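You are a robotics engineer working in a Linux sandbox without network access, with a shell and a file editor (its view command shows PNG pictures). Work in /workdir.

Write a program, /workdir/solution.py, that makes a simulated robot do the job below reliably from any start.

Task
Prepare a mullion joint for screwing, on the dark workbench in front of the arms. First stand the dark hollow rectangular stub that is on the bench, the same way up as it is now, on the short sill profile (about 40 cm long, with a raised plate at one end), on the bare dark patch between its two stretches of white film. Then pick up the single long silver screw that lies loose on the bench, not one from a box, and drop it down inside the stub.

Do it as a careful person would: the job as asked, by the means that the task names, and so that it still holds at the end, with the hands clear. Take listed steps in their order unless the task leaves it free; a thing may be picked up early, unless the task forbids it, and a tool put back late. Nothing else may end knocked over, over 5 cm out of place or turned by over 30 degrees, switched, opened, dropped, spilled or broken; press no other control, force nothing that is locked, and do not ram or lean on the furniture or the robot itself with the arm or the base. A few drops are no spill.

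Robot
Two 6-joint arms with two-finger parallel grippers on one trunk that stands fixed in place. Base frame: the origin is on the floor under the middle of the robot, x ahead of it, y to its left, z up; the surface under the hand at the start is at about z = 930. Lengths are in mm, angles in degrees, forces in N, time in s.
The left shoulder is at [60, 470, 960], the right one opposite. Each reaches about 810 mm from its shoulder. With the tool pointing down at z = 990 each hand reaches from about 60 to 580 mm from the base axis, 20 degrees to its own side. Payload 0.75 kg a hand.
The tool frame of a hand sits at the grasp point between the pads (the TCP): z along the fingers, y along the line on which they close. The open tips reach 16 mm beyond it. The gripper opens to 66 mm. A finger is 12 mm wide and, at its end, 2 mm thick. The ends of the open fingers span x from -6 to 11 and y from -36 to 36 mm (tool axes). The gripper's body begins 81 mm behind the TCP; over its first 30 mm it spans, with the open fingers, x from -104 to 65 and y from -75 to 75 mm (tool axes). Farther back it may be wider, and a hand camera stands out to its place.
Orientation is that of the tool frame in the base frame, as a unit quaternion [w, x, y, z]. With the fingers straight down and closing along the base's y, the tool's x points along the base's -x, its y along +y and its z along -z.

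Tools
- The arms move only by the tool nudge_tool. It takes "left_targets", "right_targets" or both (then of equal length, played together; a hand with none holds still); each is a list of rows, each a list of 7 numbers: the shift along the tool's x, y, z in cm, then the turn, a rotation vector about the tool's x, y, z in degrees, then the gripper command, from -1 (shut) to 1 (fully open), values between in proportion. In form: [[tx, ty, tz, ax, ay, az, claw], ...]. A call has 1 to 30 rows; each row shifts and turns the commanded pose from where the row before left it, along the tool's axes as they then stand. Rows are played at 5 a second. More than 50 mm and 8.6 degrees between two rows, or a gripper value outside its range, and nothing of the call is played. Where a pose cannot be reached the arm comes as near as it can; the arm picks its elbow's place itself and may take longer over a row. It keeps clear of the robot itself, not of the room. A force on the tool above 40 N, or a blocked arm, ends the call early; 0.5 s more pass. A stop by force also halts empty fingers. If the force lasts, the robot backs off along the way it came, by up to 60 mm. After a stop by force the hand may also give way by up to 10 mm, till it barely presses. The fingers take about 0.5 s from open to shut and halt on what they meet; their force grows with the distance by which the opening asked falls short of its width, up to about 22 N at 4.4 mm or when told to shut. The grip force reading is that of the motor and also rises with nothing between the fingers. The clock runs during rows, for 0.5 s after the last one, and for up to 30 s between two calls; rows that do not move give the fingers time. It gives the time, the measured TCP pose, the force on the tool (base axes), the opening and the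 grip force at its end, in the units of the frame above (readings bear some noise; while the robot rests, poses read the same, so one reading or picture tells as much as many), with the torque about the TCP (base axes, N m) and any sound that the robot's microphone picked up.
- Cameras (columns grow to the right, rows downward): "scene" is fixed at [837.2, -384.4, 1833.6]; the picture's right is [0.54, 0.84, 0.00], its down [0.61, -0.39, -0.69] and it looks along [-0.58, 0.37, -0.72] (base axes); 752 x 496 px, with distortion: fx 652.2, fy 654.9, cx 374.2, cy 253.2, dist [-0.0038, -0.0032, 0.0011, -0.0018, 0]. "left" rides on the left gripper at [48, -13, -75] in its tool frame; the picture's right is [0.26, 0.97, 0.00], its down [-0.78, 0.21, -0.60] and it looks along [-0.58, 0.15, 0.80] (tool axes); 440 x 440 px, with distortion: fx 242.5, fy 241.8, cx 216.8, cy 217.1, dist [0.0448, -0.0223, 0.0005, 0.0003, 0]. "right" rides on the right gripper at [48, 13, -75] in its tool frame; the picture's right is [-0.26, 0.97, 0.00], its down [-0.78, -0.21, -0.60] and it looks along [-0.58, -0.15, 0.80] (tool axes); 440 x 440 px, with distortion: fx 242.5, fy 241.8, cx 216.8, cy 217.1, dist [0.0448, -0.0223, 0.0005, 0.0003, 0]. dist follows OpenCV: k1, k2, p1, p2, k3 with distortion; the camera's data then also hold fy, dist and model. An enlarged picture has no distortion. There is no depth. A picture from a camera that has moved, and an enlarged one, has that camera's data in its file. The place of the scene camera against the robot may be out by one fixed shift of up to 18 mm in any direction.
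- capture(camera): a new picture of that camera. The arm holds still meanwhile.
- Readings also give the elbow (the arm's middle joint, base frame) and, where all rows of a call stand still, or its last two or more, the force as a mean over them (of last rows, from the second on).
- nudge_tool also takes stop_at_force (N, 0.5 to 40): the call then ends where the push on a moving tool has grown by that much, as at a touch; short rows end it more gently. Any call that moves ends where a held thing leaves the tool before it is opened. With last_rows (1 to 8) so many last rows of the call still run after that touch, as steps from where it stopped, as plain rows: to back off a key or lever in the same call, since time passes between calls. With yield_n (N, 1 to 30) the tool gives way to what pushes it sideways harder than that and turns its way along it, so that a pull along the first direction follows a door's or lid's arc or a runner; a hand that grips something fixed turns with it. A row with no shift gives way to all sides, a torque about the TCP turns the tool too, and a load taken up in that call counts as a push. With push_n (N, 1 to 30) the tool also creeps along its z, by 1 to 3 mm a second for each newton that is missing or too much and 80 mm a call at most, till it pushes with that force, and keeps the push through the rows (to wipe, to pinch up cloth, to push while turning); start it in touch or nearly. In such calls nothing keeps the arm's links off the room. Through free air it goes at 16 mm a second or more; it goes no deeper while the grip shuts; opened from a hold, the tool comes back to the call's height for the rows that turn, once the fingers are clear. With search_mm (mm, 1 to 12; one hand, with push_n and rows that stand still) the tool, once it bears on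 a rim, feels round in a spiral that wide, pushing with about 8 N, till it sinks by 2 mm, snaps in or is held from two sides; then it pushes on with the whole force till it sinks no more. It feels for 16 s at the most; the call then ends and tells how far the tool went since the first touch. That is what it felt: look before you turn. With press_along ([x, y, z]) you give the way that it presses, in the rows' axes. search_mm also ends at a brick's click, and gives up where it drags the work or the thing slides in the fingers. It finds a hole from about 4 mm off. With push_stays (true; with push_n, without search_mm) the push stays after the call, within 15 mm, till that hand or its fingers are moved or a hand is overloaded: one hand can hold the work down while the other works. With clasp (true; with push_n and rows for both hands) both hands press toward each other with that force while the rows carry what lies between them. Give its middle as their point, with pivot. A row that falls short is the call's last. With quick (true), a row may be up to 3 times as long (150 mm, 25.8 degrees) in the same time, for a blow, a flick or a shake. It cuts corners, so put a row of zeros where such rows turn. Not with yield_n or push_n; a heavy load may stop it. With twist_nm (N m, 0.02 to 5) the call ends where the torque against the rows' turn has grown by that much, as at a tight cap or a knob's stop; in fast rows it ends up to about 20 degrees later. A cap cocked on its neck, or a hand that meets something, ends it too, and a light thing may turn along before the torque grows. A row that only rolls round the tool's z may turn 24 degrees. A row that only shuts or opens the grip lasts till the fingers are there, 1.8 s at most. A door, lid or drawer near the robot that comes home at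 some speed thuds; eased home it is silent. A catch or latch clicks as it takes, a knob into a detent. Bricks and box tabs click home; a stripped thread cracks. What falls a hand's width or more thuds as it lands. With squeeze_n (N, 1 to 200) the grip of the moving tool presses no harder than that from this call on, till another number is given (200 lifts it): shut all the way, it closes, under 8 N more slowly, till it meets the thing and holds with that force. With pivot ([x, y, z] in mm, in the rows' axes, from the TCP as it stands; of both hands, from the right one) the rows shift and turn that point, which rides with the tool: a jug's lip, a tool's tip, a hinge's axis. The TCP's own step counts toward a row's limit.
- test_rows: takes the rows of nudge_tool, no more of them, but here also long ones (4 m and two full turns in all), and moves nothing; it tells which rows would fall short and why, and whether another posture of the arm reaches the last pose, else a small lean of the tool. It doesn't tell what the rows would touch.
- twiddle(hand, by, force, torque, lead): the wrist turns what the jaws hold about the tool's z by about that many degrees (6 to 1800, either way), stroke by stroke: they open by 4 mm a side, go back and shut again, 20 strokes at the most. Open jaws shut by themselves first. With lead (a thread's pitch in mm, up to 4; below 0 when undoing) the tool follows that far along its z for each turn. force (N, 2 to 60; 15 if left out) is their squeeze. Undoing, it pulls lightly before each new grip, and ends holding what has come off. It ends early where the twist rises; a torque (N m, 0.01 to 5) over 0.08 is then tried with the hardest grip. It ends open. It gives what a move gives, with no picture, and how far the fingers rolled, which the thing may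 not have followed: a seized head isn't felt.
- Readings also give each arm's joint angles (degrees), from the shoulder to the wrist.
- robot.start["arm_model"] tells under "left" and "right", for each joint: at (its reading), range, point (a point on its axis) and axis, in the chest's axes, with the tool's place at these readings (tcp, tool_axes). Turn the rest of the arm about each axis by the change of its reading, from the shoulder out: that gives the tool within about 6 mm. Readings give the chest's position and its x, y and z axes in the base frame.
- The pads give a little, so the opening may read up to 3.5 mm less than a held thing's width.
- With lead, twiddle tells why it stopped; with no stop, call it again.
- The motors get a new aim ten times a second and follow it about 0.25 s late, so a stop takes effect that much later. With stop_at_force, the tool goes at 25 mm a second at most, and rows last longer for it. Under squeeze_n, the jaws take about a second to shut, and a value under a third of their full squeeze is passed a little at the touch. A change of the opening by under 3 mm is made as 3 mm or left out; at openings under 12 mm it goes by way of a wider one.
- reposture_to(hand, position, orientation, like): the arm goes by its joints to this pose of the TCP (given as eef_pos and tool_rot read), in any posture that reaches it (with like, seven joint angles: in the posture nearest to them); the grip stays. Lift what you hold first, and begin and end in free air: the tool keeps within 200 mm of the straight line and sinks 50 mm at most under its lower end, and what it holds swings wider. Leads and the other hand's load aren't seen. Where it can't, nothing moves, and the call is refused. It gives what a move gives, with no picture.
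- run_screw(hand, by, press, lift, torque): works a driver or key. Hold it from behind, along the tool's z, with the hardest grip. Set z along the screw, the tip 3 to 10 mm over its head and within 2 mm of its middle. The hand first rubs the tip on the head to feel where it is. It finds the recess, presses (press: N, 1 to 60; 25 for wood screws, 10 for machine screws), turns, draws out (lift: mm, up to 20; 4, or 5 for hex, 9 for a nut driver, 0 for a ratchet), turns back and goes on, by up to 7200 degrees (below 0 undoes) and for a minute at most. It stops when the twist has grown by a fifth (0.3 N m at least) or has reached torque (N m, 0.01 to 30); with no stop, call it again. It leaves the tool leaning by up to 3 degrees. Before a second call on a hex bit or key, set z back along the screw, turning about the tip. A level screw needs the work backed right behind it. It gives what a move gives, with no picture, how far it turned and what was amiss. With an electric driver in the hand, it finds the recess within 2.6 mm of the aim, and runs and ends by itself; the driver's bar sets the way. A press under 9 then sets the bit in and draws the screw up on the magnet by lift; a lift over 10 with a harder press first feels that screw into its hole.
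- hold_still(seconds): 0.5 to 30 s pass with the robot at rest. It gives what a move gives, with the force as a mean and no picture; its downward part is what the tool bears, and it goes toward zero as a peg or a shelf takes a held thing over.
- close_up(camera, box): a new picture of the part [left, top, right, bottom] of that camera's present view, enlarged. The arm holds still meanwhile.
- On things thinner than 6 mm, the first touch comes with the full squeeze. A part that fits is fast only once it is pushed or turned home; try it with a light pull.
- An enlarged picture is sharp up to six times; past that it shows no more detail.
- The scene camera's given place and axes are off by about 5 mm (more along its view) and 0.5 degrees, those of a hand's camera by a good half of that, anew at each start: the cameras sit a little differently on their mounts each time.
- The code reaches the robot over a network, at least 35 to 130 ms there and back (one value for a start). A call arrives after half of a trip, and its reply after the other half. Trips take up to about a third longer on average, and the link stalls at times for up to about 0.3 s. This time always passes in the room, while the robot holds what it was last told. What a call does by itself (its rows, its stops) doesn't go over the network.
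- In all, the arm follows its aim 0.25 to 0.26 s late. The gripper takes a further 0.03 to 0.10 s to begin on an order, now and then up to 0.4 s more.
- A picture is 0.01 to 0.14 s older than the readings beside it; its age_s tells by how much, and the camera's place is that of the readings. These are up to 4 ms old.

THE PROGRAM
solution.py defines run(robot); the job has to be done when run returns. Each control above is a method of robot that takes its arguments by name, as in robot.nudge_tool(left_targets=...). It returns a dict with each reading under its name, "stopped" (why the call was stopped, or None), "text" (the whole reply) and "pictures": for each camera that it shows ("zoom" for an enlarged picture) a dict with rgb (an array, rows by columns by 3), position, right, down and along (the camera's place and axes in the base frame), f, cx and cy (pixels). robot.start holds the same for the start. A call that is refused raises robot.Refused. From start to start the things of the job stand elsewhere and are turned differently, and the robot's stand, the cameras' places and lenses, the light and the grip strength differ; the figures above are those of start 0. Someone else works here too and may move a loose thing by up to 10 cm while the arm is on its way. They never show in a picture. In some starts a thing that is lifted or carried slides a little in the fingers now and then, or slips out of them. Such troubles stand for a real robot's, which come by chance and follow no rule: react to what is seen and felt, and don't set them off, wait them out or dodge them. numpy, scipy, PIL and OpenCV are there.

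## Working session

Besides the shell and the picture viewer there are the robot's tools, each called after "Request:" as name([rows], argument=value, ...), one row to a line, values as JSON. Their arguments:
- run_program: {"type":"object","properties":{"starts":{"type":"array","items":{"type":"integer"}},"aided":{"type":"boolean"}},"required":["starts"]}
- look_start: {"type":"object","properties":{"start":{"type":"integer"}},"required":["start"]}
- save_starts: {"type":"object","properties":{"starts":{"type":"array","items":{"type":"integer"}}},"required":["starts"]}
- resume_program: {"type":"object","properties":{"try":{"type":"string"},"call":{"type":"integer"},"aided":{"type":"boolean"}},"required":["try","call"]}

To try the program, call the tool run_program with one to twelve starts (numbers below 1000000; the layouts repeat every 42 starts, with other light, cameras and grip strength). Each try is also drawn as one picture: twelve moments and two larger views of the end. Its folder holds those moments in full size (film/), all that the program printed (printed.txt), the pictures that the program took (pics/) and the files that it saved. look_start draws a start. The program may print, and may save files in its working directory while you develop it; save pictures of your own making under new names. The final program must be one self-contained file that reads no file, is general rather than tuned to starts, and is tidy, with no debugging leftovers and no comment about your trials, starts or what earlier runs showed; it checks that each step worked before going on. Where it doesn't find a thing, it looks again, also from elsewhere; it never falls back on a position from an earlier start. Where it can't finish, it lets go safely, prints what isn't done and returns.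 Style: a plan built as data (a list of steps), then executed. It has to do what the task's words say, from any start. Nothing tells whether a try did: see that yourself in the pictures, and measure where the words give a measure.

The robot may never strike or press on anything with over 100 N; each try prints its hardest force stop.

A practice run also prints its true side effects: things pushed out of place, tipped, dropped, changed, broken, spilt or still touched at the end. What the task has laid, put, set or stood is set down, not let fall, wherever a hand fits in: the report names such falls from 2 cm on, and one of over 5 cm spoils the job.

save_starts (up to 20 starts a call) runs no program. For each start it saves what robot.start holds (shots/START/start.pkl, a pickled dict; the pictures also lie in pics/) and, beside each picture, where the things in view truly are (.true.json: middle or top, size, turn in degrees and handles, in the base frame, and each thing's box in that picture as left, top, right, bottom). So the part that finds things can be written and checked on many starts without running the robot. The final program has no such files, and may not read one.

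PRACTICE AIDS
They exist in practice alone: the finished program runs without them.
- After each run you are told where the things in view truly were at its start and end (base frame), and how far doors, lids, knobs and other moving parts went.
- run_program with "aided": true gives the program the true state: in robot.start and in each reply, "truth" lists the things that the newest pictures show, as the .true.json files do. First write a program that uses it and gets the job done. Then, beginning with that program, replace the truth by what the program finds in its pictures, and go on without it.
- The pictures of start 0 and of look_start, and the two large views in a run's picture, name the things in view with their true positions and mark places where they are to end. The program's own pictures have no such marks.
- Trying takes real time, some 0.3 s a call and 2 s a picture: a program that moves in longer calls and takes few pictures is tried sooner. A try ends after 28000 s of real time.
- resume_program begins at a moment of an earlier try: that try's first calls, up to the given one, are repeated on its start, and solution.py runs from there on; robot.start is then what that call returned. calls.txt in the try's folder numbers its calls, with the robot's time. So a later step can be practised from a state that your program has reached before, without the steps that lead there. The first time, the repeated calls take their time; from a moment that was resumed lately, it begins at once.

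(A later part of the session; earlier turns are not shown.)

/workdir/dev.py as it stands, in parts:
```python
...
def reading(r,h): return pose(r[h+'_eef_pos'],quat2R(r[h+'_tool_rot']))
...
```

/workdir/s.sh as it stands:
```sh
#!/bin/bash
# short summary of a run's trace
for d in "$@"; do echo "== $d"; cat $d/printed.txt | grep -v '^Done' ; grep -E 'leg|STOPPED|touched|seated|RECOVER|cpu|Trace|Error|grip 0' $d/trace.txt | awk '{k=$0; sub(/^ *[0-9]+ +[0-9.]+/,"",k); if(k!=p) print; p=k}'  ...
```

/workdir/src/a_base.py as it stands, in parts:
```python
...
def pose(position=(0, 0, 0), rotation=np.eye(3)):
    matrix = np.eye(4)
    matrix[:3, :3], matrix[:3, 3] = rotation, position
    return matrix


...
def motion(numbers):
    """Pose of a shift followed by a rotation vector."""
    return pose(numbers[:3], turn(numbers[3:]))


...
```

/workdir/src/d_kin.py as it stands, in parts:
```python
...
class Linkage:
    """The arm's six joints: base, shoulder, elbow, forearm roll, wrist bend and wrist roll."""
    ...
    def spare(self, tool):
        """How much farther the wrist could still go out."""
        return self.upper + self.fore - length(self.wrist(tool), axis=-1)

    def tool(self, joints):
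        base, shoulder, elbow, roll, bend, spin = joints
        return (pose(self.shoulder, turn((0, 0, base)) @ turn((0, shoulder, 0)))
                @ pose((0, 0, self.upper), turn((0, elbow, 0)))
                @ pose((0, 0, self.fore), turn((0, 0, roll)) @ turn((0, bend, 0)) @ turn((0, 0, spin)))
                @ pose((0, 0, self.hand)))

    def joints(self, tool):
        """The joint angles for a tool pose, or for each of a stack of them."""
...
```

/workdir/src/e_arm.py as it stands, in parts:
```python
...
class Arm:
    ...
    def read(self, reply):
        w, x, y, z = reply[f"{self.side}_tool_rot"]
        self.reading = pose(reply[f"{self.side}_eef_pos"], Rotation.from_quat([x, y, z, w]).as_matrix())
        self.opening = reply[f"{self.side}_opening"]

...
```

```bash
cd /workdir; ./s.sh runs/012_start2 runs/012_start29 runs/012_start35 | cut -c1-130; head -70 runs/012_start11/trace.txt | tail -42 | cut -c1-170
```

```text
== runs/012_start2
  7   9.9   leg stub left cost 10.5 [-10.0 0.0 -22.0 | 0.0 40.0 0.0] 66.0 [-5.0 0.0 50.0 y-95.0]
 15  24.1   leg stub left cost 10.1 [-10.0 0.0 -22.0 | 0.0 40.0 0.0] 66.0 [-5.0 0.0 50.0 y-95.0]
 20  30.9     grip 0 -> 53.4 [300.2 104.0 956.4 | -40.6 39.6 0.2]
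 34  46.2   touched at 1.4
 37  50.0   leg screw right cost 25.3 [0.0 0.0 14.0 | 0.0 10.0 0.0] 28 [-150.0 205.0 -41.5 y30.0]
 58  82.2   touched at 0.5
 59  83.1     grip 0 -> 3.1 [400.8 -135.5 947.9 | 19.1 10.4 -0.1]
 70  99.1   touched at -0.3
 75 105.3   leg screw left cost 12.2 [6.2 -0.0 14.3 | 180.0 30.0 0.0] 28 None
 93 131.8   touched at 1.8
 94 132.7     grip 0 -> 3.1 [347.8 -78.7 949.7 | -60.4 30.6 0.1]
 97 140.5   seated True [-3.7 0.2 50.0 y-95.4]
105 155.4 cpu 9.052919291
== runs/012_start29
Trying to stand the stub on the bare patch: stopped in row 7 (right hand): the held thing left the tool; the commanded pose is now
Trying to stand the stub on the bare patch: stopped in row 2 (right hand): the force on the tool passed its limit at 40 N (the rea
Trying to drop the screw into the stub: stopped in row 1 (right hand): the force on the tool passed its limit at 40 N (the reading
  6   5.0   leg stub right cost 15.3 [-20.0 0.0 -22.0 | 0.0 55.0 0.0] 66.0 [-5.0 0.0 50.0 y-80.0]
 14  20.2   leg stub right cost 15.0 [-20.0 0.0 -22.0 | 0.0 55.0 0.0] 66.0 [-5.0 0.0 50.0 y-80.0]
 19  27.0     grip 0 -> 53.4 [417.9 -48.1 958.3 | 0.5 55.3 0.1]
 21  30.4 STOPPED stopped in row 7 (right hand): the held thing left the tool; the commanded pose is now the measured one
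 21  30.4 RECOVER
 25  35.4   leg stub right cost 15.0 [-20.0 0.0 -22.0 | 0.0 55.0 0.0] 66.0 [-5.0 0.0 50.0 y-80.0]
 27  39.3   leg stub right cost 15.1 [-20.0 0.0 -22.0 | 0.0 55.0 0.0] 66.0 [-5.0 0.0 50.0 y-80.0]
 32  46.6     grip 0 -> 53.4 [394.2 -47.8 956.3 | -1.7 55.2 -0.1]
 36  54.8 STOPPED stopped in row 2 (right hand): the force on the tool passed its limit at 40 N (the readings are from after the s
 36  54.8 RECOVER
 37  56.1 STOPPED stopped in row 4 (right hand): the force on the tool passed its limit at 40 N (the readings are from after the s
 41  60.7   leg stub right cost 15.7 [-20.0 0.0 -22.0 | 0.0 55.0 0.0] 66.0 [-5.0 0.0 50.0 y-80.0]
 43  63.3   leg stub right cost 15.3 [-20.0 0.0 -22.0 | 0.0 55.0 0.0] 66.0 [-5.0 0.0 50.0 y-80.0]
 50  72.2     grip 0 -> 53.4 [619.3 -51.2 1001.8 | 9.8 55.0 -0.3]
 61  82.4   touched at -0.8
 64  86.2   leg screw right cost 27.0 [-3.1 0.0 14.4 | 0.0 20.0 0.0] 28 None
 67  91.4   leg screw right cost 26.8 [-3.1 0.0 14.4 | 0.0 20.0 0.0] 28 None
 78 102.8   touched at -0.2
 79 103.6 STOPPED stopped in row 1 (right hand): the force on the tool passed its limit at 40 N (the readings are from after the s
 79 103.6 RECOVER
 87 114.5   leg screw right cost 26.9 [-3.1 0.0 14.4 | 0.0 20.0 0.0] 28 None
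 90 121.2   leg screw right cost 26.7 [-3.1 0.0 14.4 | 0.0 20.0 0.0] 28 None
104 134.9   touched at -0.0
105 135.9     grip 0 -> 3.0 [534.3 -244.1 947.8 | 83.8 20.6 0.0]
109 145.7   seated True [-6.4 1.2 50.0 y-79.9]
116 160.2 cpu 10.989627581
== runs/012_start35
Trying to drop the screw into the stub: the screw is not in the fingers
Trying to drop the screw into the stub: stopped in row 1 (left hand): the force on the tool passed its limit at 40 N (the readings
Trying to drop the screw into the stub: stopped in row 1 (left hand): the force on the tool passed its limit at 40 N (the readings
Trying to drop the screw into the stub: the screw is not in the fingers
Trying to drop the screw into the stub: the screw is not in the fingers
Trying to drop the screw into the stub: the screw is not in the fingers
NOT DONE: find the screw
NOT DONE: drop the screw into the stub
 23  54.0   leg stub right cost 26.3 [0.0 0.0 -22.0 | 0.0 35.0 0.0] 66.0 [-50.0 205.0 5.0 y-0.0]
 31  68.2   leg stub right cost 26.8 [0.0 0.0 -22.0 | 0.0 35.0 0.0] 66.0 [-50.0 205.0 5.0 y0.0]
 37  76.2     grip 0 -> 53.2 [437.1 12.5 961.4 | 40.6 35.2 0.2]
 46  87.9   touched at -1.7
 49  91.7   leg stub left cost 12.8 [10.0 -0.0 -22.0 | 180.0 55.0 0.0] 66.0 [-5.0 0.0 50.0 y80.0]
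 58 111.9   leg stub left cost 12.6 [10.0 -0.0 -22.0 | 180.0 55.0 0.0] 66.0 [-5.0 0.0 50.0 y80.0]
 61 116.9     grip 0 -> 53.2 [445.4 22.8 954.7 | -88.5 54.8 -0.8]
 78 137.3   touched at 1.1
 81 141.2   leg screw left cost 28.9 [11.1 7.9 12.5 | -156.0 50.0 0.0] 18 None
 84 145.2   leg screw left cost 30.6 [11.1 7.9 12.5 | -156.0 50.0 0.0] 18 None
 94 155.6   touched at 6.1
 95 156.6     grip 0 -> 0.0 [506.8 -120.5 959.7 | -55.9 50.8 0.7]
 95 156.6 RECOVER
104 169.0   leg screw left cost 30.5 [11.1 7.9 12.5 | -156.0 50.0 0.0] 18 None
108 177.8   leg screw left cost 30.1 [11.1 7.9 12.5 | -156.0 50.0 0.0] 18 None
118 188.1 STOPPED stopped in row 1 (left hand): the force on the tool passed its limit at 40 N (the readings are from after the st
118 188.1 RECOVER
126 199.6   leg screw left cost 29.8 [11.1 7.9 12.5 | -156.0 50.0 0.0] 18 None
130 208.5   leg screw left cost 29.7 [11.1 7.9 12.5 | -156.0 50.0 0.0] 18 None
138 217.0 STOPPED stopped in row 1 (left hand): the force on the tool passed its limit at 40 N (the readings are from after the st
138 217.0 RECOVER
147 229.4   leg screw left cost 29.6 [11.1 7.9 12.5 | -156.0 50.0 0.0] 18 None
163 250.4   touched at 6.5
164 251.4     grip 0 -> 0.0 [504.8 -118.2 955.7 | -56.9 50.7 -0.4]
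164 251.4 RECOVER
173 263.9   leg screw left cost 29.8 [11.1 7.9 12.5 | -156.0 50.0 0.0] 18 None
177 272.4   leg screw left cost 30.1 [11.1 7.9 12.5 | -156.0 50.0 0.0] 18 None
189 284.4   touched at 6.5
190 285.4     grip 0 -> 0.0 [506.9 -118.2 953.0 | -56.3 50.5 0.7]
190 285.4 RECOVER
199 297.8   leg screw left cost 29.8 [11.1 7.9 12.5 | -156.0 50.0 0.0] 18 None
203 306.8   leg screw left cost 30.3 [11.1 7.9 12.5 | -156.0 50.0 0.0] 18 None
212 316.8   touched at 6.6
213 317.8     grip 0 -> 0.0 [507.0 -118.7 959.8 | -55.8 50.8 0.2]
213 317.8 RECOVER
218 330.2 cpu 17.963122644000002
 13  36.7     moved l 14 [297.6 471.6 1169.9 | -0.2 -0.1 -0.3] err [-2.3  1.6 -0.2] op 66.0 F [10.  0.  8.]
 14  40.4     moved r 15 [510.9 -345.0 1094.6 | 15.1 15.2 0.4] err [ 3.2 -2.9  0.4] op 66.0 F [21.  5. 10.]
 15  40.4       truth  stub [384.0, 69.0, 955.0] -171.0 tilt 0
 15  40.4       truth screw [503.0, -210.0, 934.0] 84.0 tilt 0
 15  40.4     sight right film seen 0.31 agr 0.59 n 39
 16  44.7     moved r 15 [298.3 -467.3 1168.9 | 0.5 0.2 0.9] err [-1.6  2.7 -1.2] op 66.0 F [12.  2.  9.]
 17  48.7     moved l 17 [369.6 159.4 1101.7 | -44.5 5.4 0.3] err [ 0.1 -1.1  2.4] op 66.0 F [ 14. -16.  10.]
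 18  48.7       truth  stub [384.0, 69.0, 955.0] -171.0 tilt 0
 18  48.7       truth screw [503.0, -210.0, 934.0] 84.0 tilt 0
 18  48.7     sight left rim seen 0.70 agr 1.00 n 121
 18  48.7     record stub True pre [ -2.2 -10.6   1.1   0.5  -0.   -0.6] post [-0.3 -1.4  1.5 -0.8 -0.8 -0.5] [392.0 61.1 980.0 y-170.6] [ 0.8  0.2 -0.2 -4.3 -2.4  7.5 -2
 18  48.7     sight left film seen 0.85 agr 0.98 n 177
 18  48.7     record sill True pre None post [ 0.7  1.1  0.8  0.3 -0.2  0.2] [606.3 3.1 975.0 y90.1] [ 0.9  0.3 -0.4 -4.2 -2.   7.7 -2.3  5.1  1.5]
 19  53.5     moved l 17 [299.1 470.2 1169.5 | -0.7 -0.0 -0.5] err [-0.8  0.2 -0.6] op 66.0 F [10. -1.  8.]
 20  53.5       truth  stub [384.0, 69.0, 955.0] -171.0 tilt 0
 20  53.5       truth screw [503.0, -210.0, 934.0] 84.0 tilt 0
 21  53.5     screws scene [('0.92', '[511.1 -215.9 933.5 y84.4]'), ('0.54', '[292.3 -140.5 933.5 y143.0]')]
 22  53.5     screws scene []
 23  53.5     screws scene []
 23  53.5 PICK_UP stub
 23  53.5   leg stub right cost 14.8 [10.0 -0.0 -22.0 | 180.0 55.0 0.0] 66.0 [-5.0 0.0 50.0 y105.0]
 23  53.5 SURVEY
 24  59.5     moved r 22 [350.2 -2.6 1097.6 | 58.3 35.3 -0.6] err [0.7 2.3 2.9] op 66.0 F [13. 19. 10.]
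 25  59.5       truth  stub [384.0, 69.0, 955.0] -171.0 tilt 0
 25  59.5       truth screw [503.0, -210.0, 934.0] 84.0 tilt 0
 25  59.5     sight right rim seen 1.00 agr 1.00 n 173
 25  59.5     record stub True pre [-4.2 12.1 -2.9 -2.4 -4.3 -5.5] post [ 0.1  0.1  0.2 -0.  -0.1  0. ] [392.3 64.0 980.0 y-170.5] [-2.1 -0.1  0.1  2.3  1.   4.3 -5.1 -0.
 26  63.0     moved r 13 [540.9 -270.0 1094.4 | 22.9 29.7 0.2] err [-0.8  3.3 -1.9] op 66.0 F [-18.  -8. -10.]
 27  63.0       truth  stub [384.0, 69.0, 955.0] -171.0 tilt 0
 27  63.0       truth screw [503.0, -210.0, 934.0] 84.0 tilt 0
 27  63.0     sight right film seen 0.59 agr 0.97 n 122
 27  63.0     record sill True pre [ 3.5 -4.1 -0.3 -0.3  0.1  0.1] post [ 0.4 -0.3  0.1 -0.3 -0.   0.1] [602.8 1.4 975.0 y89.6] [-1.6 -0.4  0.4  1.6  1.2  5.4 -5.1 -0.8  
 28  65.9     moved r 10 [537.2 -54.4 1084.7 | 40.3 40.4 0.4] err [-1.1  1.4  2.5] op 66.0 F [22. 20. 11.]
 29  65.9       truth  stub [384.0, 69.0, 955.0] -171.0 tilt 0
 29  65.9       truth screw [503.0, -210.0, 934.0] 84.0 tilt 0
 29  65.9     sight right film seen 0.36 agr 0.97 n 75
 29  65.9     record sill True pre [ 1.2  1.5 -0.9 -0.3  0.  -0. ] post [ 0.2  0.2 -0.4 -0.3  0.   0. ] [604.4 0.9 975.0 y89.4] [-1.5 -0.2  0.2  1.3  1.2  5.9 -5.1 -0.8  
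 30  69.4     moved r 13 [352.0 59.3 1022.2 | 10.2 55.5 -1.1] err [-0.1  2.1 -0.9] op 66.0 F [1. 6. 7.]
 30  69.4 CONFIRM stub
 31  69.4       truth  stub [384.0, 69.0, 955.0] -171.0 tilt 0
 31  69.4       truth screw [503.0, -210.0, 934.0] 84.0 tilt 0
 31  69.4     sight right rim seen 1.00 agr 0.96 n 166
```

```bash
cd /workdir; sed -n 71,125p runs/012_start11/trace.txt | cut -c1-150 | grep -v -E 'record|screw'
```

```text
 31  69.4     sight right film seen 0.16 agr 1.00 n 35
 31  69.4   leg stub right cost 14.7 [10.0 -0.0 -22.0 | 180.0 55.0 0.0] 66.0 [-5.0 0.0 50.0 y105.0]
 31  69.4     grip 66.0 -> 66.0 [352.0 59.5 1021.0 | 10.4 55.3 -1.1]
 32  70.9     moved r 2 [353.6 63.2 1005.6 | 10.2 55.3 -1.0] err [-5.9  4.1 -1.2] op 66.0 F [-2. -0.  4.]
 33  71.7     moved r 1 [356.4 62.2 1003.8 | 9.4 55.1 -0.1] err [-3.2  3.2 -3. ] op 66.0 F [ 5. 25.  1.]
 34  72.5     moved r 1 [358.4 60.5 1011.0 | 8.1 55.5 0.7] err [-1.2  1.5  4.2] op 66.0 F [-2. -3. -8.]
 35  73.3     moved r 1 [358.6 59.3 1006.4 | 9.1 55.0 -0.1] err [-1.   0.2 -0.4] op 66.0 F [ 6. 27.  2.]
 36  75.5     moved r 8 [381.2 62.5 958.1 | 8.8 55.5 -0.2] err [0.4 0.1 0.1] op 66.0 F [0. 8. 7.]
 37  77.0     grip 0 -> 53.2 [381.4 62.4 957.9 | 8.9 55.5 -0.1]
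 38  78.6     moved r 4 [382.3 62.1 979.0 | 8.5 55.3 -0.2] err [ 0.9 -0.3 -0.9] op 53.2 F [-0. -4. -9.]
 38  78.6 SET_DOWN stub
 39  83.3     moved r 20 [596.3 -6.7 1024.0 | 13.9 55.1 0.3] err [ 0.5 -0.8 -3.9] op 53.2 F [-23. -28.  -8.]
 40  84.5 STOPPED stopped in row 2 (right hand): the force on the tool passed its limit at 40 N (the readings are from after the stop); the commanded 
 40  84.5 RECOVER
 40  84.5 SET_DOWN stub
 41  89.1     moved r 20 [379.8 62.1 986.2 | 8.4 55.9 0.6] err [-1.6 -0.3  3.3] op 53.2 F [2. 6. 6.]
 42  90.3     moved r 3 [380.2 62.8 971.2 | 9.0 55.6 0.2] err [-1.3  0.4  1.4] op 53.2 F [0. 7. 5.]
 43  91.1     moved r 1 [381.9 62.3 968.2 | 8.9 55.7 0.1] err [ 0.5 -0.1  0.9] op 53.2 F [1. 7. 4.]
 44  91.9     moved r 1 [382.1 62.3 964.0 | 8.8 55.7 0.1] err [ 0.7 -0.2  0.8] op 53.2 F [1. 7. 5.]
 45  92.7     moved r 1 [382.1 62.3 960.0 | 9.0 55.6 -0.0] err [ 0.7 -0.1  0.7] op 53.2 F [0. 7. 5.]
 46  93.5     moved r 1 [382.4 62.6 958.1 | 8.9 55.9 0.0] err [1.  0.2 2.8] op 53.2 F [0. 8. 7.]
 47  94.3     moved r 1 [382.5 62.7 957.8 | 9.2 56.6 -0.0] err [1.1 0.3 6.5] op 53.2 F [-0. 15. 10.]
 48  95.3     moved r 1 [382.5 62.8 957.7 | 9.2 56.9 -0.1] err [ 1.1  0.4 10.5] op 53.2 F [-1. 10. 13.]
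 49  96.1     moved r 1 [382.5 62.7 957.8 | 9.4 56.8 -0.2] err [1.1 0.3 3.1] op 53.2 F [-2.  4.  6.]
 49  96.1   touched at -0.2
 49  96.1 LET_GO
 50  97.1     grip 66.0 -> 66.0 [383.1 60.5 954.1 | 9.5 55.6 -0.6]
 51  99.9     moved r 11 [355.3 53.6 1027.6 | 9.0 56.8 0.1] err [ 0.7 -2.5  8.7] op 66.0 F [ 0. -4. -8.]
 51  99.9     grip 66.0 -> 66.0 [355.3 53.6 1027.6 | 9.0 56.8 0.1]
 51  99.9 CONFIRM stub
 52  99.9       truth  stub [385.0, 69.0, 955.0] -170.0 tilt 0
 52  99.9     sight right rim seen 0.90 agr 0.97 n 150
 52  99.9     sight right film seen 0.18 agr 1.00 n 38
 52  99.9 LET_GO
 52  99.9     grip 66.0 -> 66.0 [355.4 53.5 1027.5 | 8.9 56.8 0.2]
 53 103.2     moved r 11 [325.3 48.2 1096.1 | 9.2 57.5 0.1] err [-1.2 -0.6  4.4] op 66.0 F [  1.  -4. -10.]
 53 103.2     grip 66.0 -> 66.0 [325.3 48.2 1096.1 | 9.2 57.5 0.1]
 53 103.2 PICK_UP stub
 53 103.2   leg stub right cost 14.7 [10.0 -0.0 -22.0 | 180.0 55.0 0.0] 66.0 [-5.0 0.0 50.0 y105.0]
 53 103.2 SURVEY
 54 105.5     moved r 8 [353.5 57.9 1025.5 | 9.7 55.3 -0.1] err [-0.4 -0.4  2.4] op 66.0 F [0. 7. 6.]
 54 105.5 CONFIRM stub
 55 105.5       truth  stub [385.0, 69.0, 955.0] -170.0 tilt 0
 55 105.5     sight right rim seen 0.97 agr 0.96 n 160
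 55 105.5     sight right film seen 0.16 agr 1.00 n 35
 55 105.5   leg stub right cost 14.7 [10.0 -0.0 -22.0 | 180.0 55.0 0.0] 66.0 [-5.0 0.0 50.0 y105.0]
 55 105.5     grip 66.0 -> 66.0 [353.5 57.9 1025.5 | 9.6 55.3 -0.1]
 56 107.0     moved r 2 [360.4 59.6 1006.8 | 9.5 55.3 -0.2] err [-0.6  0.3 -0. ] op 66.0 F [1. 6. 6.]
 57 109.2     moved r 8 [382.8 61.3 956.5 | 9.2 55.0 -0.3] err [ 0.5 -1.4 -1.5] op 66.0 F [-3. -4.  4.]
 58 110.7     grip 0 -> 53.2 [383.0 61.5 956.4 | 9.0 55.0 -0.2]
```

View /workdir/runs/012_start11/film.png

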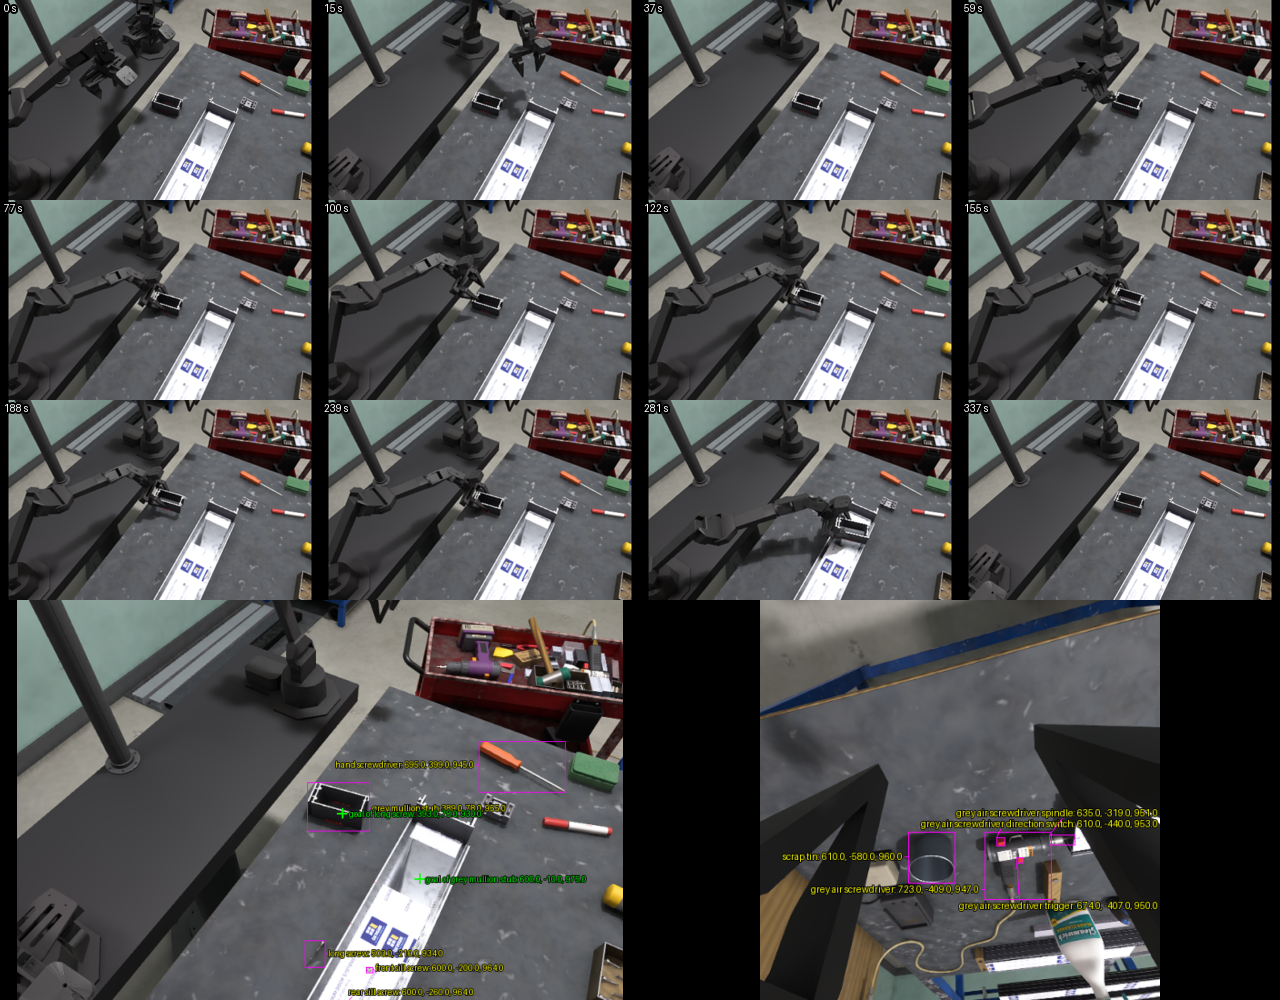

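```bash
cd /workdir; cat dev.py | head -40; cat > t15.py <<'EOF'
import pickle,sys,glob
exec(open('dev.py').read())
np.set_printoptions(suppress=True,precision=2,linewidth=200)
def jac(L,q):
    T=L.tool(q); J=np.zeros((6,6))
    for i in range(6):
        d=np.zeros(6); d[i]=0.01
        U=L.tool(q+d); J[:3,i]=(U[:3,3]-T[:3,3])/1000/np.radians(.01); J[3:,i]=Rotation.from_matrix(U[:3,:3]@T[:3,:3].T).as_rotvec()/np.radians(.01)
    return J
if __name__=='__main__':
  d=sys.argv[1]; a,b=int(sys.argv[2]),int(sys.argv[3])
  LOG=pickle.load(open(d+'/log.pkl','rb')); st=LOG[0][2]
  Ls={s:Linkage(st['arm_model'][s],st['chest position']) for s in('left','right')}
  prev={}
  for n,(k,kw,r) in enumerate(LOG):
    if k!='nudge_tool': continue
    s='left' if 'left_targets' in kw else 'right'
    w,x,y,z=r[s+'_tool_rot']; T=pose(r[s+'_eef_pos'],Rotation.from_quat([x,y,z,w]).as_matrix())
    q=Ls[s].joints(T); W=np.r_[r[s+'_ft_force'],r[s+'_moment']]
    if a<=n<=b: print(n,s[0],'q',np.round(q,1),'sp %.0f'%Ls[s].spare(T),'F',W[:3],'|%.0f|'%length(W[:3]),'tau',jac(Ls[s],q).T@W,'STOP' if r['stopped'] else '')
EOF
python t15.py runs/012_start11 0 62
```

```text
import glob
exec(''.join(open(f).read() for f in sorted(glob.glob('src/[a-h]_*.py'))))
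import pickle,json,time
np.set_printoptions(suppress=True,precision=1,linewidth=200)
def quat2R(q): return Rotation.from_quat([q[1],q[2],q[3],q[0]]).as_matrix()
def reading(r,h): return pose(r[h+'_eef_pos'],quat2R(r[h+'_tool_rot']))
def save(f,im): cv2.imwrite(f,np.clip(im,0,255).astype(np.uint8)[...,::-1] if im.ndim==3 else np.clip(im,0,255).astype(np.uint8))
def draw(view,outline=None,s=None,extra=None):
    im=np.repeat(np.clip(255*(np.maximum(view.gray,0)/255)**0.7,0,255)[...,None],3,2).astype(np.uint8); im[view.clear<0.5]=im[view.clear<0.5]*np.array([1,.6,.6])
    im=np.ascontiguousarray(im)
    if extra is not None:
        for p in view.project(extra): cv2.circle(im,(int(np.clip(p[0],-999,2999)),int(np.clip(p[1],-999,2999))),0,(0,120,255),-1)
    if s is not None:
        for p,a,b in zip(outline.pixels(view,view.pose@s.relative),s.seen,s.agrees):
            if a: cv2.circle(im,(int(round(p[0])),int(round(p[1]))),1,(0,255,0) if b else (255,0,0),-1)
        cv2.putText(im,'seen %.2f agr %.2f n %d'%(s.seen.mean(),agreement(s),s.agrees.sum()),(5,430),0,.5,(255,255,0))
    return im
def sheet(f,ims,n,H=None):
    if H: ims=[cv2.resize(i,(int(i.shape[1]*H/i.shape[0]),H),interpolation=cv2.INTER_AREA) for i in ims]
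    rows=[np.hstack(ims[i:i+n]) for i in range(0,len(ims),n)]; W=max(r.shape[1] for r in rows)
    save(f,np.vstack([np.pad(r,((0,0),(0,W-r.shape[1]),(0,0))) for r in rows]))
2 l q [  2.8  -7.8  77.5   2.9 110.8  -3.6] sp 133 F [ -9.   -2.5 -10. ] |14| tau [-0.38  0.97  4.15 -0.49  2.3   0.  ] 
3 r q [ -1.7  -8.1  77.6   1.1 110.3  -1.3] sp 134 F [-10.9   1.8 -13.7] |18| tau [0.28 0.66 4.57 0.13 1.87 0.1 ] 
5 l q [-31.9  25.2  59.5   3.   71.2  -5.5] sp 80 F [ 17.4 -11.2   7.1] |22| tau [-0.33 -0.66 -5.46  0.09 -3.93  0.03] 
7 l q [  2.3  -7.6  77.5   2.9 110.7  -3.9] sp 133 F [10.  -0.5  8. ] |13| tau [-0.21 -0.3  -3.65 -0.01 -2.43 -0.12] 
8 r q [36.9 31.9 49.   0.1 74.1  0.5] sp 55 F [20.1 15.5 10.7] |28| tau [ 0.15 -2.22 -7.08  0.03 -5.11 -0.  ] 
10 r q [ -0.4  -7.9  77.5   0.6 110.5  -0.6] sp 134 F [11.4  1.2 10.4] |15| tau [ 0.23 -0.53 -4.42  0.24 -2.69  0.05] 
11 l q [-8.8 20.6 62.   3.5 83.4 -5.5] sp 87 F [19.  -2.2  8.2] |21| tau [ 0.15 -0.74 -5.33  0.18 -3.63 -0.02] 
13 l q [  1.5  -7.7  77.3   3.7 111.4  -4.5] sp 133 F [10.5  0.   8.1] |13| tau [-0.21 -0.2  -3.71 -0.09 -2.53 -0.01] 
14 r q [15.3 22.9 58.4  0.4 83.4  0.1] sp 77 F [20.8  4.8 10.4] |24| tau [-0.46 -1.59 -6.36 -0.11 -4.25  0.04] 
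16 r q [ -0.1  -8.1  77.5   1.  110.4  -0.2] sp 133 F [12.3  1.9  9.4] |16| tau [ 0.46 -0.08 -4.21  0.49 -2.88 -0.05] 
17 l q [-44.3  24.6  53.8   4.3  97.1  -6. ] sp 66 F [ 14.5 -15.7  10.1] |24| tau [-0.7  -1.01 -5.66  0.01 -3.97 -0.06] 
19 l q [ -0.5  -8.   77.4   3.7 112.8  -6.8] sp 133 F [10.  -1.4  8.4] |13| tau [-0.4  -0.31 -3.7  -0.09 -2.4  -0.05] 
24 r q [58.4 26.4 58.5 -0.8 59.8  0.4] sp 77 F [12.6 19.   9.8] |25| tau [-0.41 -1.86 -6.77 -0.21 -4.45 -0.01] 
26 r q [24.5 23.8 60.9 -1.8 64.5 -4.9] sp 84 F [-17.6  -7.8 -10.4] |22| tau [-0.03  2.48  6.58  0.03  4.01  0.01] 
28 r q [42.7 43.3 36.6 -1.8 58.6 -4.7] sp 31 F [21.8 19.9 10.6] |31| tau [-0.01 -2.72 -7.07 -0.12 -5.49 -0.01] 
30 r q [ 77.1  46.9  49.8 -56.5  65.9  75.5] sp 56 F [1.2 6.3 6.9] |9| tau [ 0.77 -3.39 -3.19 -1.   -0.95  0.01] 
32 r q [ 77.   48.4  50.2 -57.2  64.9  77.2] sp 57 F [-1.6 -0.5  3.5] |4| tau [ 0.4  -1.88 -0.9  -0.45  0.41 -0.05] 
33 r q [ 76.6  48.2  50.7 -57.1  64.1  77.7] sp 58 F [ 4.7 25.1  0.8] |26| tau [ 4.24  0.93 -4.09 -0.74 -4.4  -0.03] 
34 r q [ 76.5  48.   49.9 -57.1  65.   77.6] sp 57 F [-1.9 -3.3 -8.3] |9| tau [0.42 4.48 3.34 1.35 0.36 0.  ] 
35 r q [ 76.4  47.8  50.8 -56.8  64.4  77.4] sp 58 F [ 6.  26.6  1.8] |27| tau [ 4.05  0.52 -4.67 -0.92 -4.71 -0.04] 
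36 r q [ 74.2  52.5  52.  -59.7  59.7  82.1] sp 61 F [0.3 7.6 6.6] |10| tau [ 1.77 -3.78 -3.56 -0.97 -1.06  0.05] 
37 r q [ 74.2  52.5  52.2 -59.8  59.4  82.1] sp 62 F [-1.5 -0.9  6.8] |7| tau [ 0.15 -3.84 -1.95 -0.61  0.54  0.03] 
38 r q [ 74.1  51.6  49.5 -57.9  61.7  78.7] sp 56 F [-0.2 -4.1 -9.1] |10| tau [-0.82  5.21  3.79  1.25  0.54 -0.02] 
39 r q [ 49.8  61.8  21.9 -36.9  51.2  39.2] sp 11 F [-23.1 -28.3  -8.3] |37| tau [-3.64  3.03  6.08  0.23  5.85 -0.03] 
40 r q [ 49.9  61.7  24.6 -37.8  49.3  41. ] sp 14 F [-6.2 -8.4 -3. ] |11| tau [-1.37  1.48  2.18  0.09  1.78 -0.04] STOP
41 r q [ 74.4  50.5  50.4 -58.6  61.3  79.2] sp 58 F [2.3 6.2 6.2] |9| tau [ 0.31 -3.36 -3.18 -1.04 -0.86  0.04] 
42 r q [ 74.3  51.5  51.4 -59.1  60.1  80.5] sp 60 F [0.4 6.6 5.3] |8| tau [ 1.58 -2.98 -2.94 -0.7  -1.09  0.05] 
43 r q [ 74.1  51.8  51.6 -59.4  59.9  80.9] sp 60 F [0.7 6.8 4.4] |8| tau [ 1.33 -2.35 -2.57 -0.62 -0.91  0.04] 
44 r q [ 74.1  52.   51.9 -59.7  59.6  81.5] sp 61 F [1.1 7.2 5. ] |9| tau [ 1.28 -2.77 -2.93 -0.8  -1.01  0.03] 
45 r q [ 74.1  52.2  52.3 -59.9  59.3  81.9] sp 62 F [0.2 6.8 5. ] |8| tau [ 1.59 -2.73 -2.76 -0.71 -0.87  0.01] 
46 r q [ 74.1  52.5  52.4 -60.4  59.2  82.5] sp 62 F [0.  8.1 7.2] |11| tau [ 2.09 -3.97 -3.67 -0.9  -1.1  -0.03] 
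47 r q [ 74.2  52.4  53.  -61.4  58.8  83.3] sp 64 F [-0.3 14.7 10.3] |18| tau [ 4.14 -5.83 -5.96 -1.49 -2.23 -0.  ] 
48 r q [ 74.3  52.4  53.2 -61.9  58.7  83.7] sp 64 F [-1.  10.5 13.1] |17| tau [ 3.19 -7.56 -6.22 -1.83 -1.4   0.01] 
49 r q [ 74.3  52.3  53.2 -61.8  58.7  83.5] sp 64 F [-2.4  3.7  5.9] |7| tau [ 1.92 -3.56 -2.68 -0.91 -0.27  0.12] 
50 r q [ 74.   52.4  53.2 -60.4  58.7  82.6] sp 64 F [-0.8  1.7  3.1] |4| tau [ 0.8  -1.82 -1.33 -0.48 -0.17 -0.02] 
51 r q [ 76.9  45.3  52.  -58.3  65.2  77.4] sp 61 F [ 0.1 -3.8 -8.5] |9| tau [-0.78  4.5   3.44  1.19  0.52 -0.03] 
53 r q [ 80.2  41.5  45.9 -56.5  73.3  70.6] sp 48 F [ 1.3 -4.3 -9.5] |11| tau [-1.46  4.57  3.57  1.14  0.85 -0.03] 
54 r q [ 76.9  46.2  50.1 -56.3  65.7  75.4] sp 57 F [0.2 7.3 6.5] |10| tau [ 1.61 -3.09 -3.17 -0.82 -1.19  0.03] 
56 r q [ 76.2  47.8  50.9 -57.2  63.9  77.3] sp 59 F [0.8 6.  6.1] |9| tau [ 0.95 -3.07 -2.92 -0.88 -0.85  0.01] 
57 r q [ 73.9  52.4  52.3 -59.4  59.2  81.6] sp 62 F [-2.8 -4.3  4. ] |7| tau [-0.15 -2.2  -0.31 -0.1   1.11  0.04] 
58 r q [ 73.9  52.5  52.1 -59.4  59.3  81.6] sp 62 F [-4.  -4.5  2.9] |7| tau [ 0.67 -1.71 -0.   -0.03  0.86 -0.01] 
59 r q [ 73.9  51.4  50.1 -58.1  61.3  78.8] sp 57 F [-0.4 -3.8 -9.4] |10| tau [-0.63  5.42  3.9   1.32  0.49 -0.04] 
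60 r q [ 49.7  62.5  20.2 -35.9  51.8  37.9] sp 9 F [-23.8 -27.9  -8.4] |38| tau [-3.06  3.04  5.95  0.26  5.8  -0.04] 
61 r q [ 49.7  62.1  23.  -36.8  50.5  39.6] sp 12 F [-10.6 -14.8  -5.9] |19| tau [-2.6   2.91  3.92  0.19  3.17  0.01] STOP
62 r q [ 73.8  51.3  48.9 -57.3  61.4  77.8] sp 54 F [1.3 6.9 4.2] |8| tau [ 1.09 -2.14 -2.47 -0.61 -0.99  0.05] 
```

```bash
cd /workdir; cat > t16.py <<'EOF'
import pickle,sys,glob
exec(open('t15.py').read().split("if __name__")[0])
D=[]
for d in sorted(glob.glob('runs/01[1-9]_*')):
  LOG=pickle.load(open(d+'/log.pkl','rb')); st=LOG[0][2]
  Ls={s:Linkage(st['arm_model'][s],st['chest position']) for s in('left','right')}
  aim={s:reading(st,s) for s in Ls}
  for n,(k,kw,r) in enumerate(LOG):
    if k!='nudge_tool': continue
    s='left' if 'left_targets' in kw else 'right'
    for row in kw[s+'_targets']: aim[s]=aim[s]@motion(np.array(row[:6])*(10,10,10,1,1,1))
    T=reading(r,s)
    if r['stopped']: aim[s]=T; continue
    q=Ls[s].joints(T); e=Ls[s].joints(aim[s])-q
    D.append((d,n,s,q,e,np.r_[r[s+'_ft_force'],r[s+'_moment']],jac(Ls[s],q),Ls[s].spare(T)))
pickle.dump(D,open('fr.pkl','wb'))
from scipy.optimize import least_squares
print(len(D))
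J=np.array([x[6] for x in D]); E=np.array([x[4] for x in D]); W=np.array([x[5] for x in D])
print('moment std',W[:,3:].std(0),'e std',E.std(0))
def m3(p):
    Jv=J[:,:3]; A=np.linalg.solve(Jv@Jv.transpose(0,2,1)+p[6]**2*np.eye(3),Jv)
    return -(A@(E*p[:6])[...,None])[...,0]
r=least_squares(lambda p:(m3(p)-W[:,:3]).ravel(),[1,1,1,1,1,1,.02],loss='soft_l1'); print('3d',r.x,r.fun.std(),np.median(abs(r.fun)))
def m6(p):
    S=np.diag([1,1,1,p[7],p[7],p[7]]); Js=S@J
    A=np.linalg.solve(Js@Js.transpose(0,2,1)+p[6]**2*np.eye(6),Js)
    return -(S@A@(E*p[:6])[...,None])[...,0]
r=least_squares(lambda p:(m6(p)[:,:3]-W[:,:3]).ravel(),[1,1,1,1,1,1,.02,.3],loss='soft_l1'); print('6d',r.x,r.fun.std(),np.median(abs(r.fun)))
EOF
python t16.py
```

```text
624
moment std [0.24 0.25 0.2 ] e std [0.43 1.32 0.82 0.6  0.55 0.5 ]
3d [ 5.46  2.37  8.44 10.21  5.55 -9.77 -0.06] 8.008329313296287 4.280304177673688
6d [ 2.94  2.32  4.53  8.91  5.55 -0.45  0.   -0.  ] 7.836658249856934 4.18675288461122
```

```bash
cd /workdir; cat > t17.py <<'EOF'
import pickle,numpy as np
from scipy.optimize import least_squares
np.set_printoptions(suppress=True,precision=2,linewidth=200)
D=pickle.load(open('fr.pkl','rb'))
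for x in D:
    if x[0].endswith('start11') and x[1]<62 or x[0].endswith('start29') and 30<x[1]<50: print(x[0][-2:],x[1],x[2][0],'q',np.round(x[3]),'e',x[4],'F',x[5])
EOF
python t17.py
```

```text
11 2 l q [  3.  -8.  77.   3. 111.  -4.] e [-1.74  0.74 -1.19  1.19  0.28 -1.37] F [ -9.    -2.5  -10.    -0.08   0.48   0.02]
11 3 r q [ -2.  -8.  78.   1. 110.  -1.] e [ 1.54  0.82 -1.46 -0.91  0.66  1.02] F [-10.9    1.8  -13.7   -0.09  -0.32  -0.11]
11 5 l q [-32.  25.  60.   3.  71.  -5.] e [-0.47 -1.3   0.22  0.7  -0.28 -0.01] F [ 17.4  -11.2    7.1    0.31   0.31   0.04]
11 7 l q [  2.  -8.  77.   3. 111.  -4.] e [-1.74 -0.5  -0.28  1.25  0.85 -1.47] F [10.   -0.5   8.    0.11 -0.45  0.1 ]
11 8 r q [37. 32. 49.  0. 74.  1.] e [ 0.23 -1.82  0.77 -0.35 -0.62 -0.26] F [20.1  15.5  10.7  -0.26  0.29 -0.01]
11 10 r q [ -0.  -8.  78.   1. 111.  -1.] e [ 0.76 -0.6  -0.26 -0.94  0.71  0.62] F [11.4   1.2  10.4   0.   -0.42 -0.05]
11 11 l q [-9. 21. 62.  3. 83. -5.] e [-0.92 -1.45  0.35  1.13 -0.34 -0.41] F [19.   -2.2   8.2   0.03  0.47  0.04]
11 13 l q [  2.  -8.  77.   4. 111.  -5.] e [-1.46 -0.37 -0.2   1.18  0.42 -1.25] F [10.5   0.    8.1  -0.07 -0.47 -0.02]
11 14 r q [15. 23. 58.  0. 83.  0.] e [ 0.78 -1.74  0.59 -0.99 -0.32  0.16] F [20.8   4.8  10.4  -0.05  0.41 -0.02]
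11 16 r q [ -0.  -8.  77.   1. 110.  -0.] e [ 0.69 -0.42 -0.33 -1.18  0.97  0.47] F [12.3   1.9   9.4   0.11 -0.41  0.04]
11 17 l q [-44.  25.  54.   4.  97.  -6.] e [-0.34 -1.22  0.42  0.36 -0.29 -0.14] F [ 14.5  -15.7   10.1    0.39   0.22   0.1 ]
11 19 l q [ -0.  -8.  77.   4. 113.  -7.] e [-1.63 -0.39 -0.05  1.08  0.52 -1.44] F [10.   -1.4   8.4   0.1  -0.47  0.02]
11 24 r q [58. 26. 58. -1. 60.  0.] e [ 0.17 -1.79  1.04 -0.04 -0.75 -0.09] F [12.6  19.    9.8  -0.37  0.16 -0.04]
11 26 r q [25. 24. 61. -2. 65. -5.] e [ 0.44  0.55 -1.01 -1.19  0.68  0.77] F [-17.6   -7.8  -10.4    0.1   -0.35  -0.03]
11 28 r q [43. 43. 37. -2. 59. -5.] e [ 0.11 -1.69  0.54 -0.23 -0.39 -0.26] F [21.8  19.9  10.6  -0.26  0.2  -0.05]
11 30 r q [ 77.  47.  50. -57.  66.  75.] e [ 0.05  0.33  0.91 -0.37 -0.52  0.61] F [ 1.2   6.3   6.9  -0.24  0.15 -0.34]
11 32 r q [ 77.  48.  50. -57.  65.  77.] e [-0.26  0.08  1.16 -0.19 -0.93  0.53] F [-1.6  -0.5   3.5  -0.27 -0.08 -0.33]
11 33 r q [ 77.  48.  51. -57.  64.  78.] e [-0.25 -2.14  0.81 -0.03 -0.33  0.16] F [ 4.7  25.1   0.8  -0.24 -0.15 -0.34]
11 34 r q [ 77.  48.  50. -57.  65.  78.] e [-0.32 -2.05 -0.39  0.16  0.26 -0.2 ] F [-1.9  -3.3  -8.3   0.24 -0.09  0.33]
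11 35 r q [ 76.  48.  51. -57.  64.  77.] e [-0.28 -1.97  0.69  0.02 -0.45 -0.08] F [ 6.   26.6   1.8  -0.25 -0.07 -0.32]
11 36 r q [ 74.  53.  52. -60.  60.  82.] e [-0.32  0.17  0.84  0.17 -0.66 -0.1 ] F [ 0.3   7.6   6.6  -0.22  0.06 -0.41]
11 37 r q [ 74.  52.  52. -60.  59.  82.] e [-0.27  0.25  0.65  0.21 -0.41 -0.14] F [-1.5  -0.9   6.8  -0.26  0.2  -0.39]
11 38 r q [ 74.  52.  49. -58.  62.  79.] e [-0.21 -2.4  -0.11 -0.29 -0.04  0.07] F [-0.2  -4.1  -9.1   0.22 -0.11  0.34]
11 39 r q [ 50.  62.  22. -37.  51.  39.] e [-0.12  0.24 -0.82 -0.35  0.37 -0.25] F [-23.1  -28.3   -8.3    0.2   -0.32   0.21]
11 41 r q [ 74.  51.  50. -59.  61.  79.] e [-0.08  0.77  0.2   0.43 -0.43 -0.56] F [ 2.3   6.2   6.2  -0.19  0.1  -0.34]
11 42 r q [ 74.  51.  51. -59.  60.  80.] e [-0.3   0.78  0.2   0.29 -0.31 -0.31] F [ 0.4   6.6   5.3  -0.12  0.15 -0.23]
11 43 r q [ 74.  52.  52. -59.  60.  81.] e [-0.22  0.76  0.18  0.51 -0.25 -0.42] F [ 0.7   6.8   4.4  -0.23  0.12 -0.39]
11 44 r q [ 74.  52.  52. -60.  60.  82.] e [-0.2   0.74  0.18  0.53 -0.23 -0.44] F [ 1.1   7.2   5.   -0.21  0.08 -0.35]
11 45 r q [ 74.  52.  52. -60.  59.  82.] e [-0.17  0.75  0.2   0.4  -0.19 -0.25] F [ 0.2   6.8   5.   -0.28  0.09 -0.41]
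11 46 r q [ 74.  52.  52. -60.  59.  83.] e [-0.21  0.77  0.44  0.6  -0.41 -0.27] F [ 0.    8.1   7.2  -0.36  0.25 -0.42]
11 47 r q [ 74.  52.  53. -61.  59.  83.] e [-0.3   1.11  0.16  1.34 -0.31 -0.46] F [-0.3  14.7  10.3  -0.41  0.17 -0.58]
11 48 r q [ 74.  52.  53. -62.  59.  84.] e [-0.37  1.34  0.3   1.58 -0.58 -0.32] F [-1.   10.5  13.1  -0.4   0.11 -0.61]
11 49 r q [ 74.  52.  53. -62.  59.  84.] e [-0.34  0.93 -0.35  1.98  0.06 -1.19] F [-2.4   3.7   5.9  -0.13 -0.34 -0.54]
11 50 r q [ 74.  52.  53. -60.  59.  83.] e [-0.03  0.91 -0.34  0.59  0.01 -0.25] F [-0.8   1.7   3.1  -0.11 -0.11 -0.16]
11 51 r q [ 77.  45.  52. -58.  65.  77.] e [-0.02 -1.08 -1.48  0.93  0.5  -0.79] F [ 0.1  -3.8  -8.5   0.2  -0.1   0.35]
11 53 r q [ 80.  41.  46. -57.  73.  71.] e [-0.24 -1.19 -1.3   0.94  0.41 -0.47] F [ 1.3  -4.3  -9.5   0.2  -0.18  0.32]
11 54 r q [ 77.  46.  50. -56.  66.  75.] e [-0.28  1.09 -0.17  0.52 -0.03 -0.13] F [ 0.2   7.3   6.5  -0.22  0.15 -0.34]
11 56 r q [ 76.  48.  51. -57.  64.  77.] e [-0.37  0.97 -0.3   0.85  0.04 -0.47] F [ 0.8   6.    6.1  -0.24  0.11 -0.35]
11 57 r q [ 74.  52.  52. -59.  59.  82.] e [-0.26  0.96 -0.47  0.83 -0.07 -0.59] F [-2.8  -4.3   4.   -0.21  0.13 -0.34]
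11 58 r q [ 74.  53.  52. -59.  59.  82.] e [-0.26  0.86 -0.31  0.81 -0.15 -0.63] F [-4.   -4.5   2.9  -0.07 -0.06 -0.11]
11 59 r q [ 74.  51.  50. -58.  61.  79.] e [-0.27 -1.54 -1.24  0.91  0.2  -0.81] F [-0.4  -3.8  -9.4   0.2  -0.09  0.34]
11 60 r q [ 50.  62.  20. -36.  52.  38.] e [-0.1   0.62 -0.58  0.    0.42 -0.02] F [-23.8  -27.9   -8.4    0.2   -0.33   0.23]
29 31 r q [ 68.  38.  77. -61.  61. 103.] e [-0.33  1.64  0.13  0.38 -0.77 -0.11] F [ 0.    2.8   6.1  -0.13  0.06 -0.32]
29 32 r q [ 68.  38.  77. -61.  61. 104.] e [-0.21  1.47 -0.09  0.52 -0.48 -0.65] F [ 0.2   4.9   5.3  -0.06  0.19 -0.35]
29 33 r q [ 68.  36.  75. -59.  62. 100.] e [-0.23 -1.11 -0.48  0.26 -0.46 -0.18] F [ 1.    2.5  -9.6   0.08 -0.13  0.21]
29 34 r q [ 43.  63.  19. -32.  53.  45.] e [-0.03  1.73 -1.45 -0.01  0.03 -0.65] F [-25.   -23.5   -6.8    0.13  -0.27   0.12]
29 35 r q [ 43.  64.  18. -32.  54.  45.] e [ 0.    1.35 -0.83 -0.17 -0.19 -0.46] F [-23.6  -22.6   -7.9    0.2   -0.23   0.15]
29 38 r q [ 44.  59.  28. -35.  51.  50.] e [ 0.21 -0.39  0.51 -0.21  0.02  0.32] F [ 1.3   2.9   4.   -0.15  0.31 -0.21]
29 39 r q [ 45.  54.  26. -33.  57.  46.] e [ 0.52 -2.62  0.08 -0.3   0.48  0.39] F [ 2.7   0.7  -8.2   0.13 -0.32  0.12]
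29 40 r q [ 45.  53.  27. -33.  57.  46.] e [ 0.5  -2.33 -0.4  -0.26  0.81  0.34] F [ 2.5   0.7  -7.7   0.17 -0.31  0.13]
29 42 r q [ 45.  51.  33. -34.  53.  48.] e [ 0.41 -2.33  0.39 -0.82  0.05  0.81] F [25.5  25.    6.   -0.17  0.32 -0.16]
29 44 r q [ 45.  54.  33. -36.  52.  50.] e [ 0.14 -0.12  0.9  -0.77 -0.03  0.99] F [-10.8  -11.7   -2.6    0.15  -0.02   0.09]
29 45 r q [ 45.  52.  34. -35.  52.  50.] e [ 0.59 -2.48  1.05 -1.09  0.05  1.31] F [23.4  23.2   4.2   0.07 -0.03  0.15]
29 46 r q [ 45.  52.  34. -36.  52.  50.] e [ 0.58 -2.42  0.83 -1.06  0.23  1.36] F [17.7  16.5   0.7   0.24 -0.13  0.26]
29 47 r q [ 44.  59.  32. -38.  48.  54.] e [ 0.04 -0.25  0.72 -0.66 -0.5   0.83] F [-21.4  -19.9   -2.5   -0.15   0.3   -0.23]
29 48 r q [ 44.  58.  32. -37.  47.  52.] e [ 0.18 -3.15  1.7  -0.61 -0.21  0.91] F [23.6  24.7   1.7  -0.29  0.12 -0.22]
29 49 r q [ 44.  58.  33. -37.  48.  53.] e [ 0.38 -3.01  1.62 -1.06 -0.15  1.04] F [24.1  23.6   0.8   0.22 -0.08  0.21]
```

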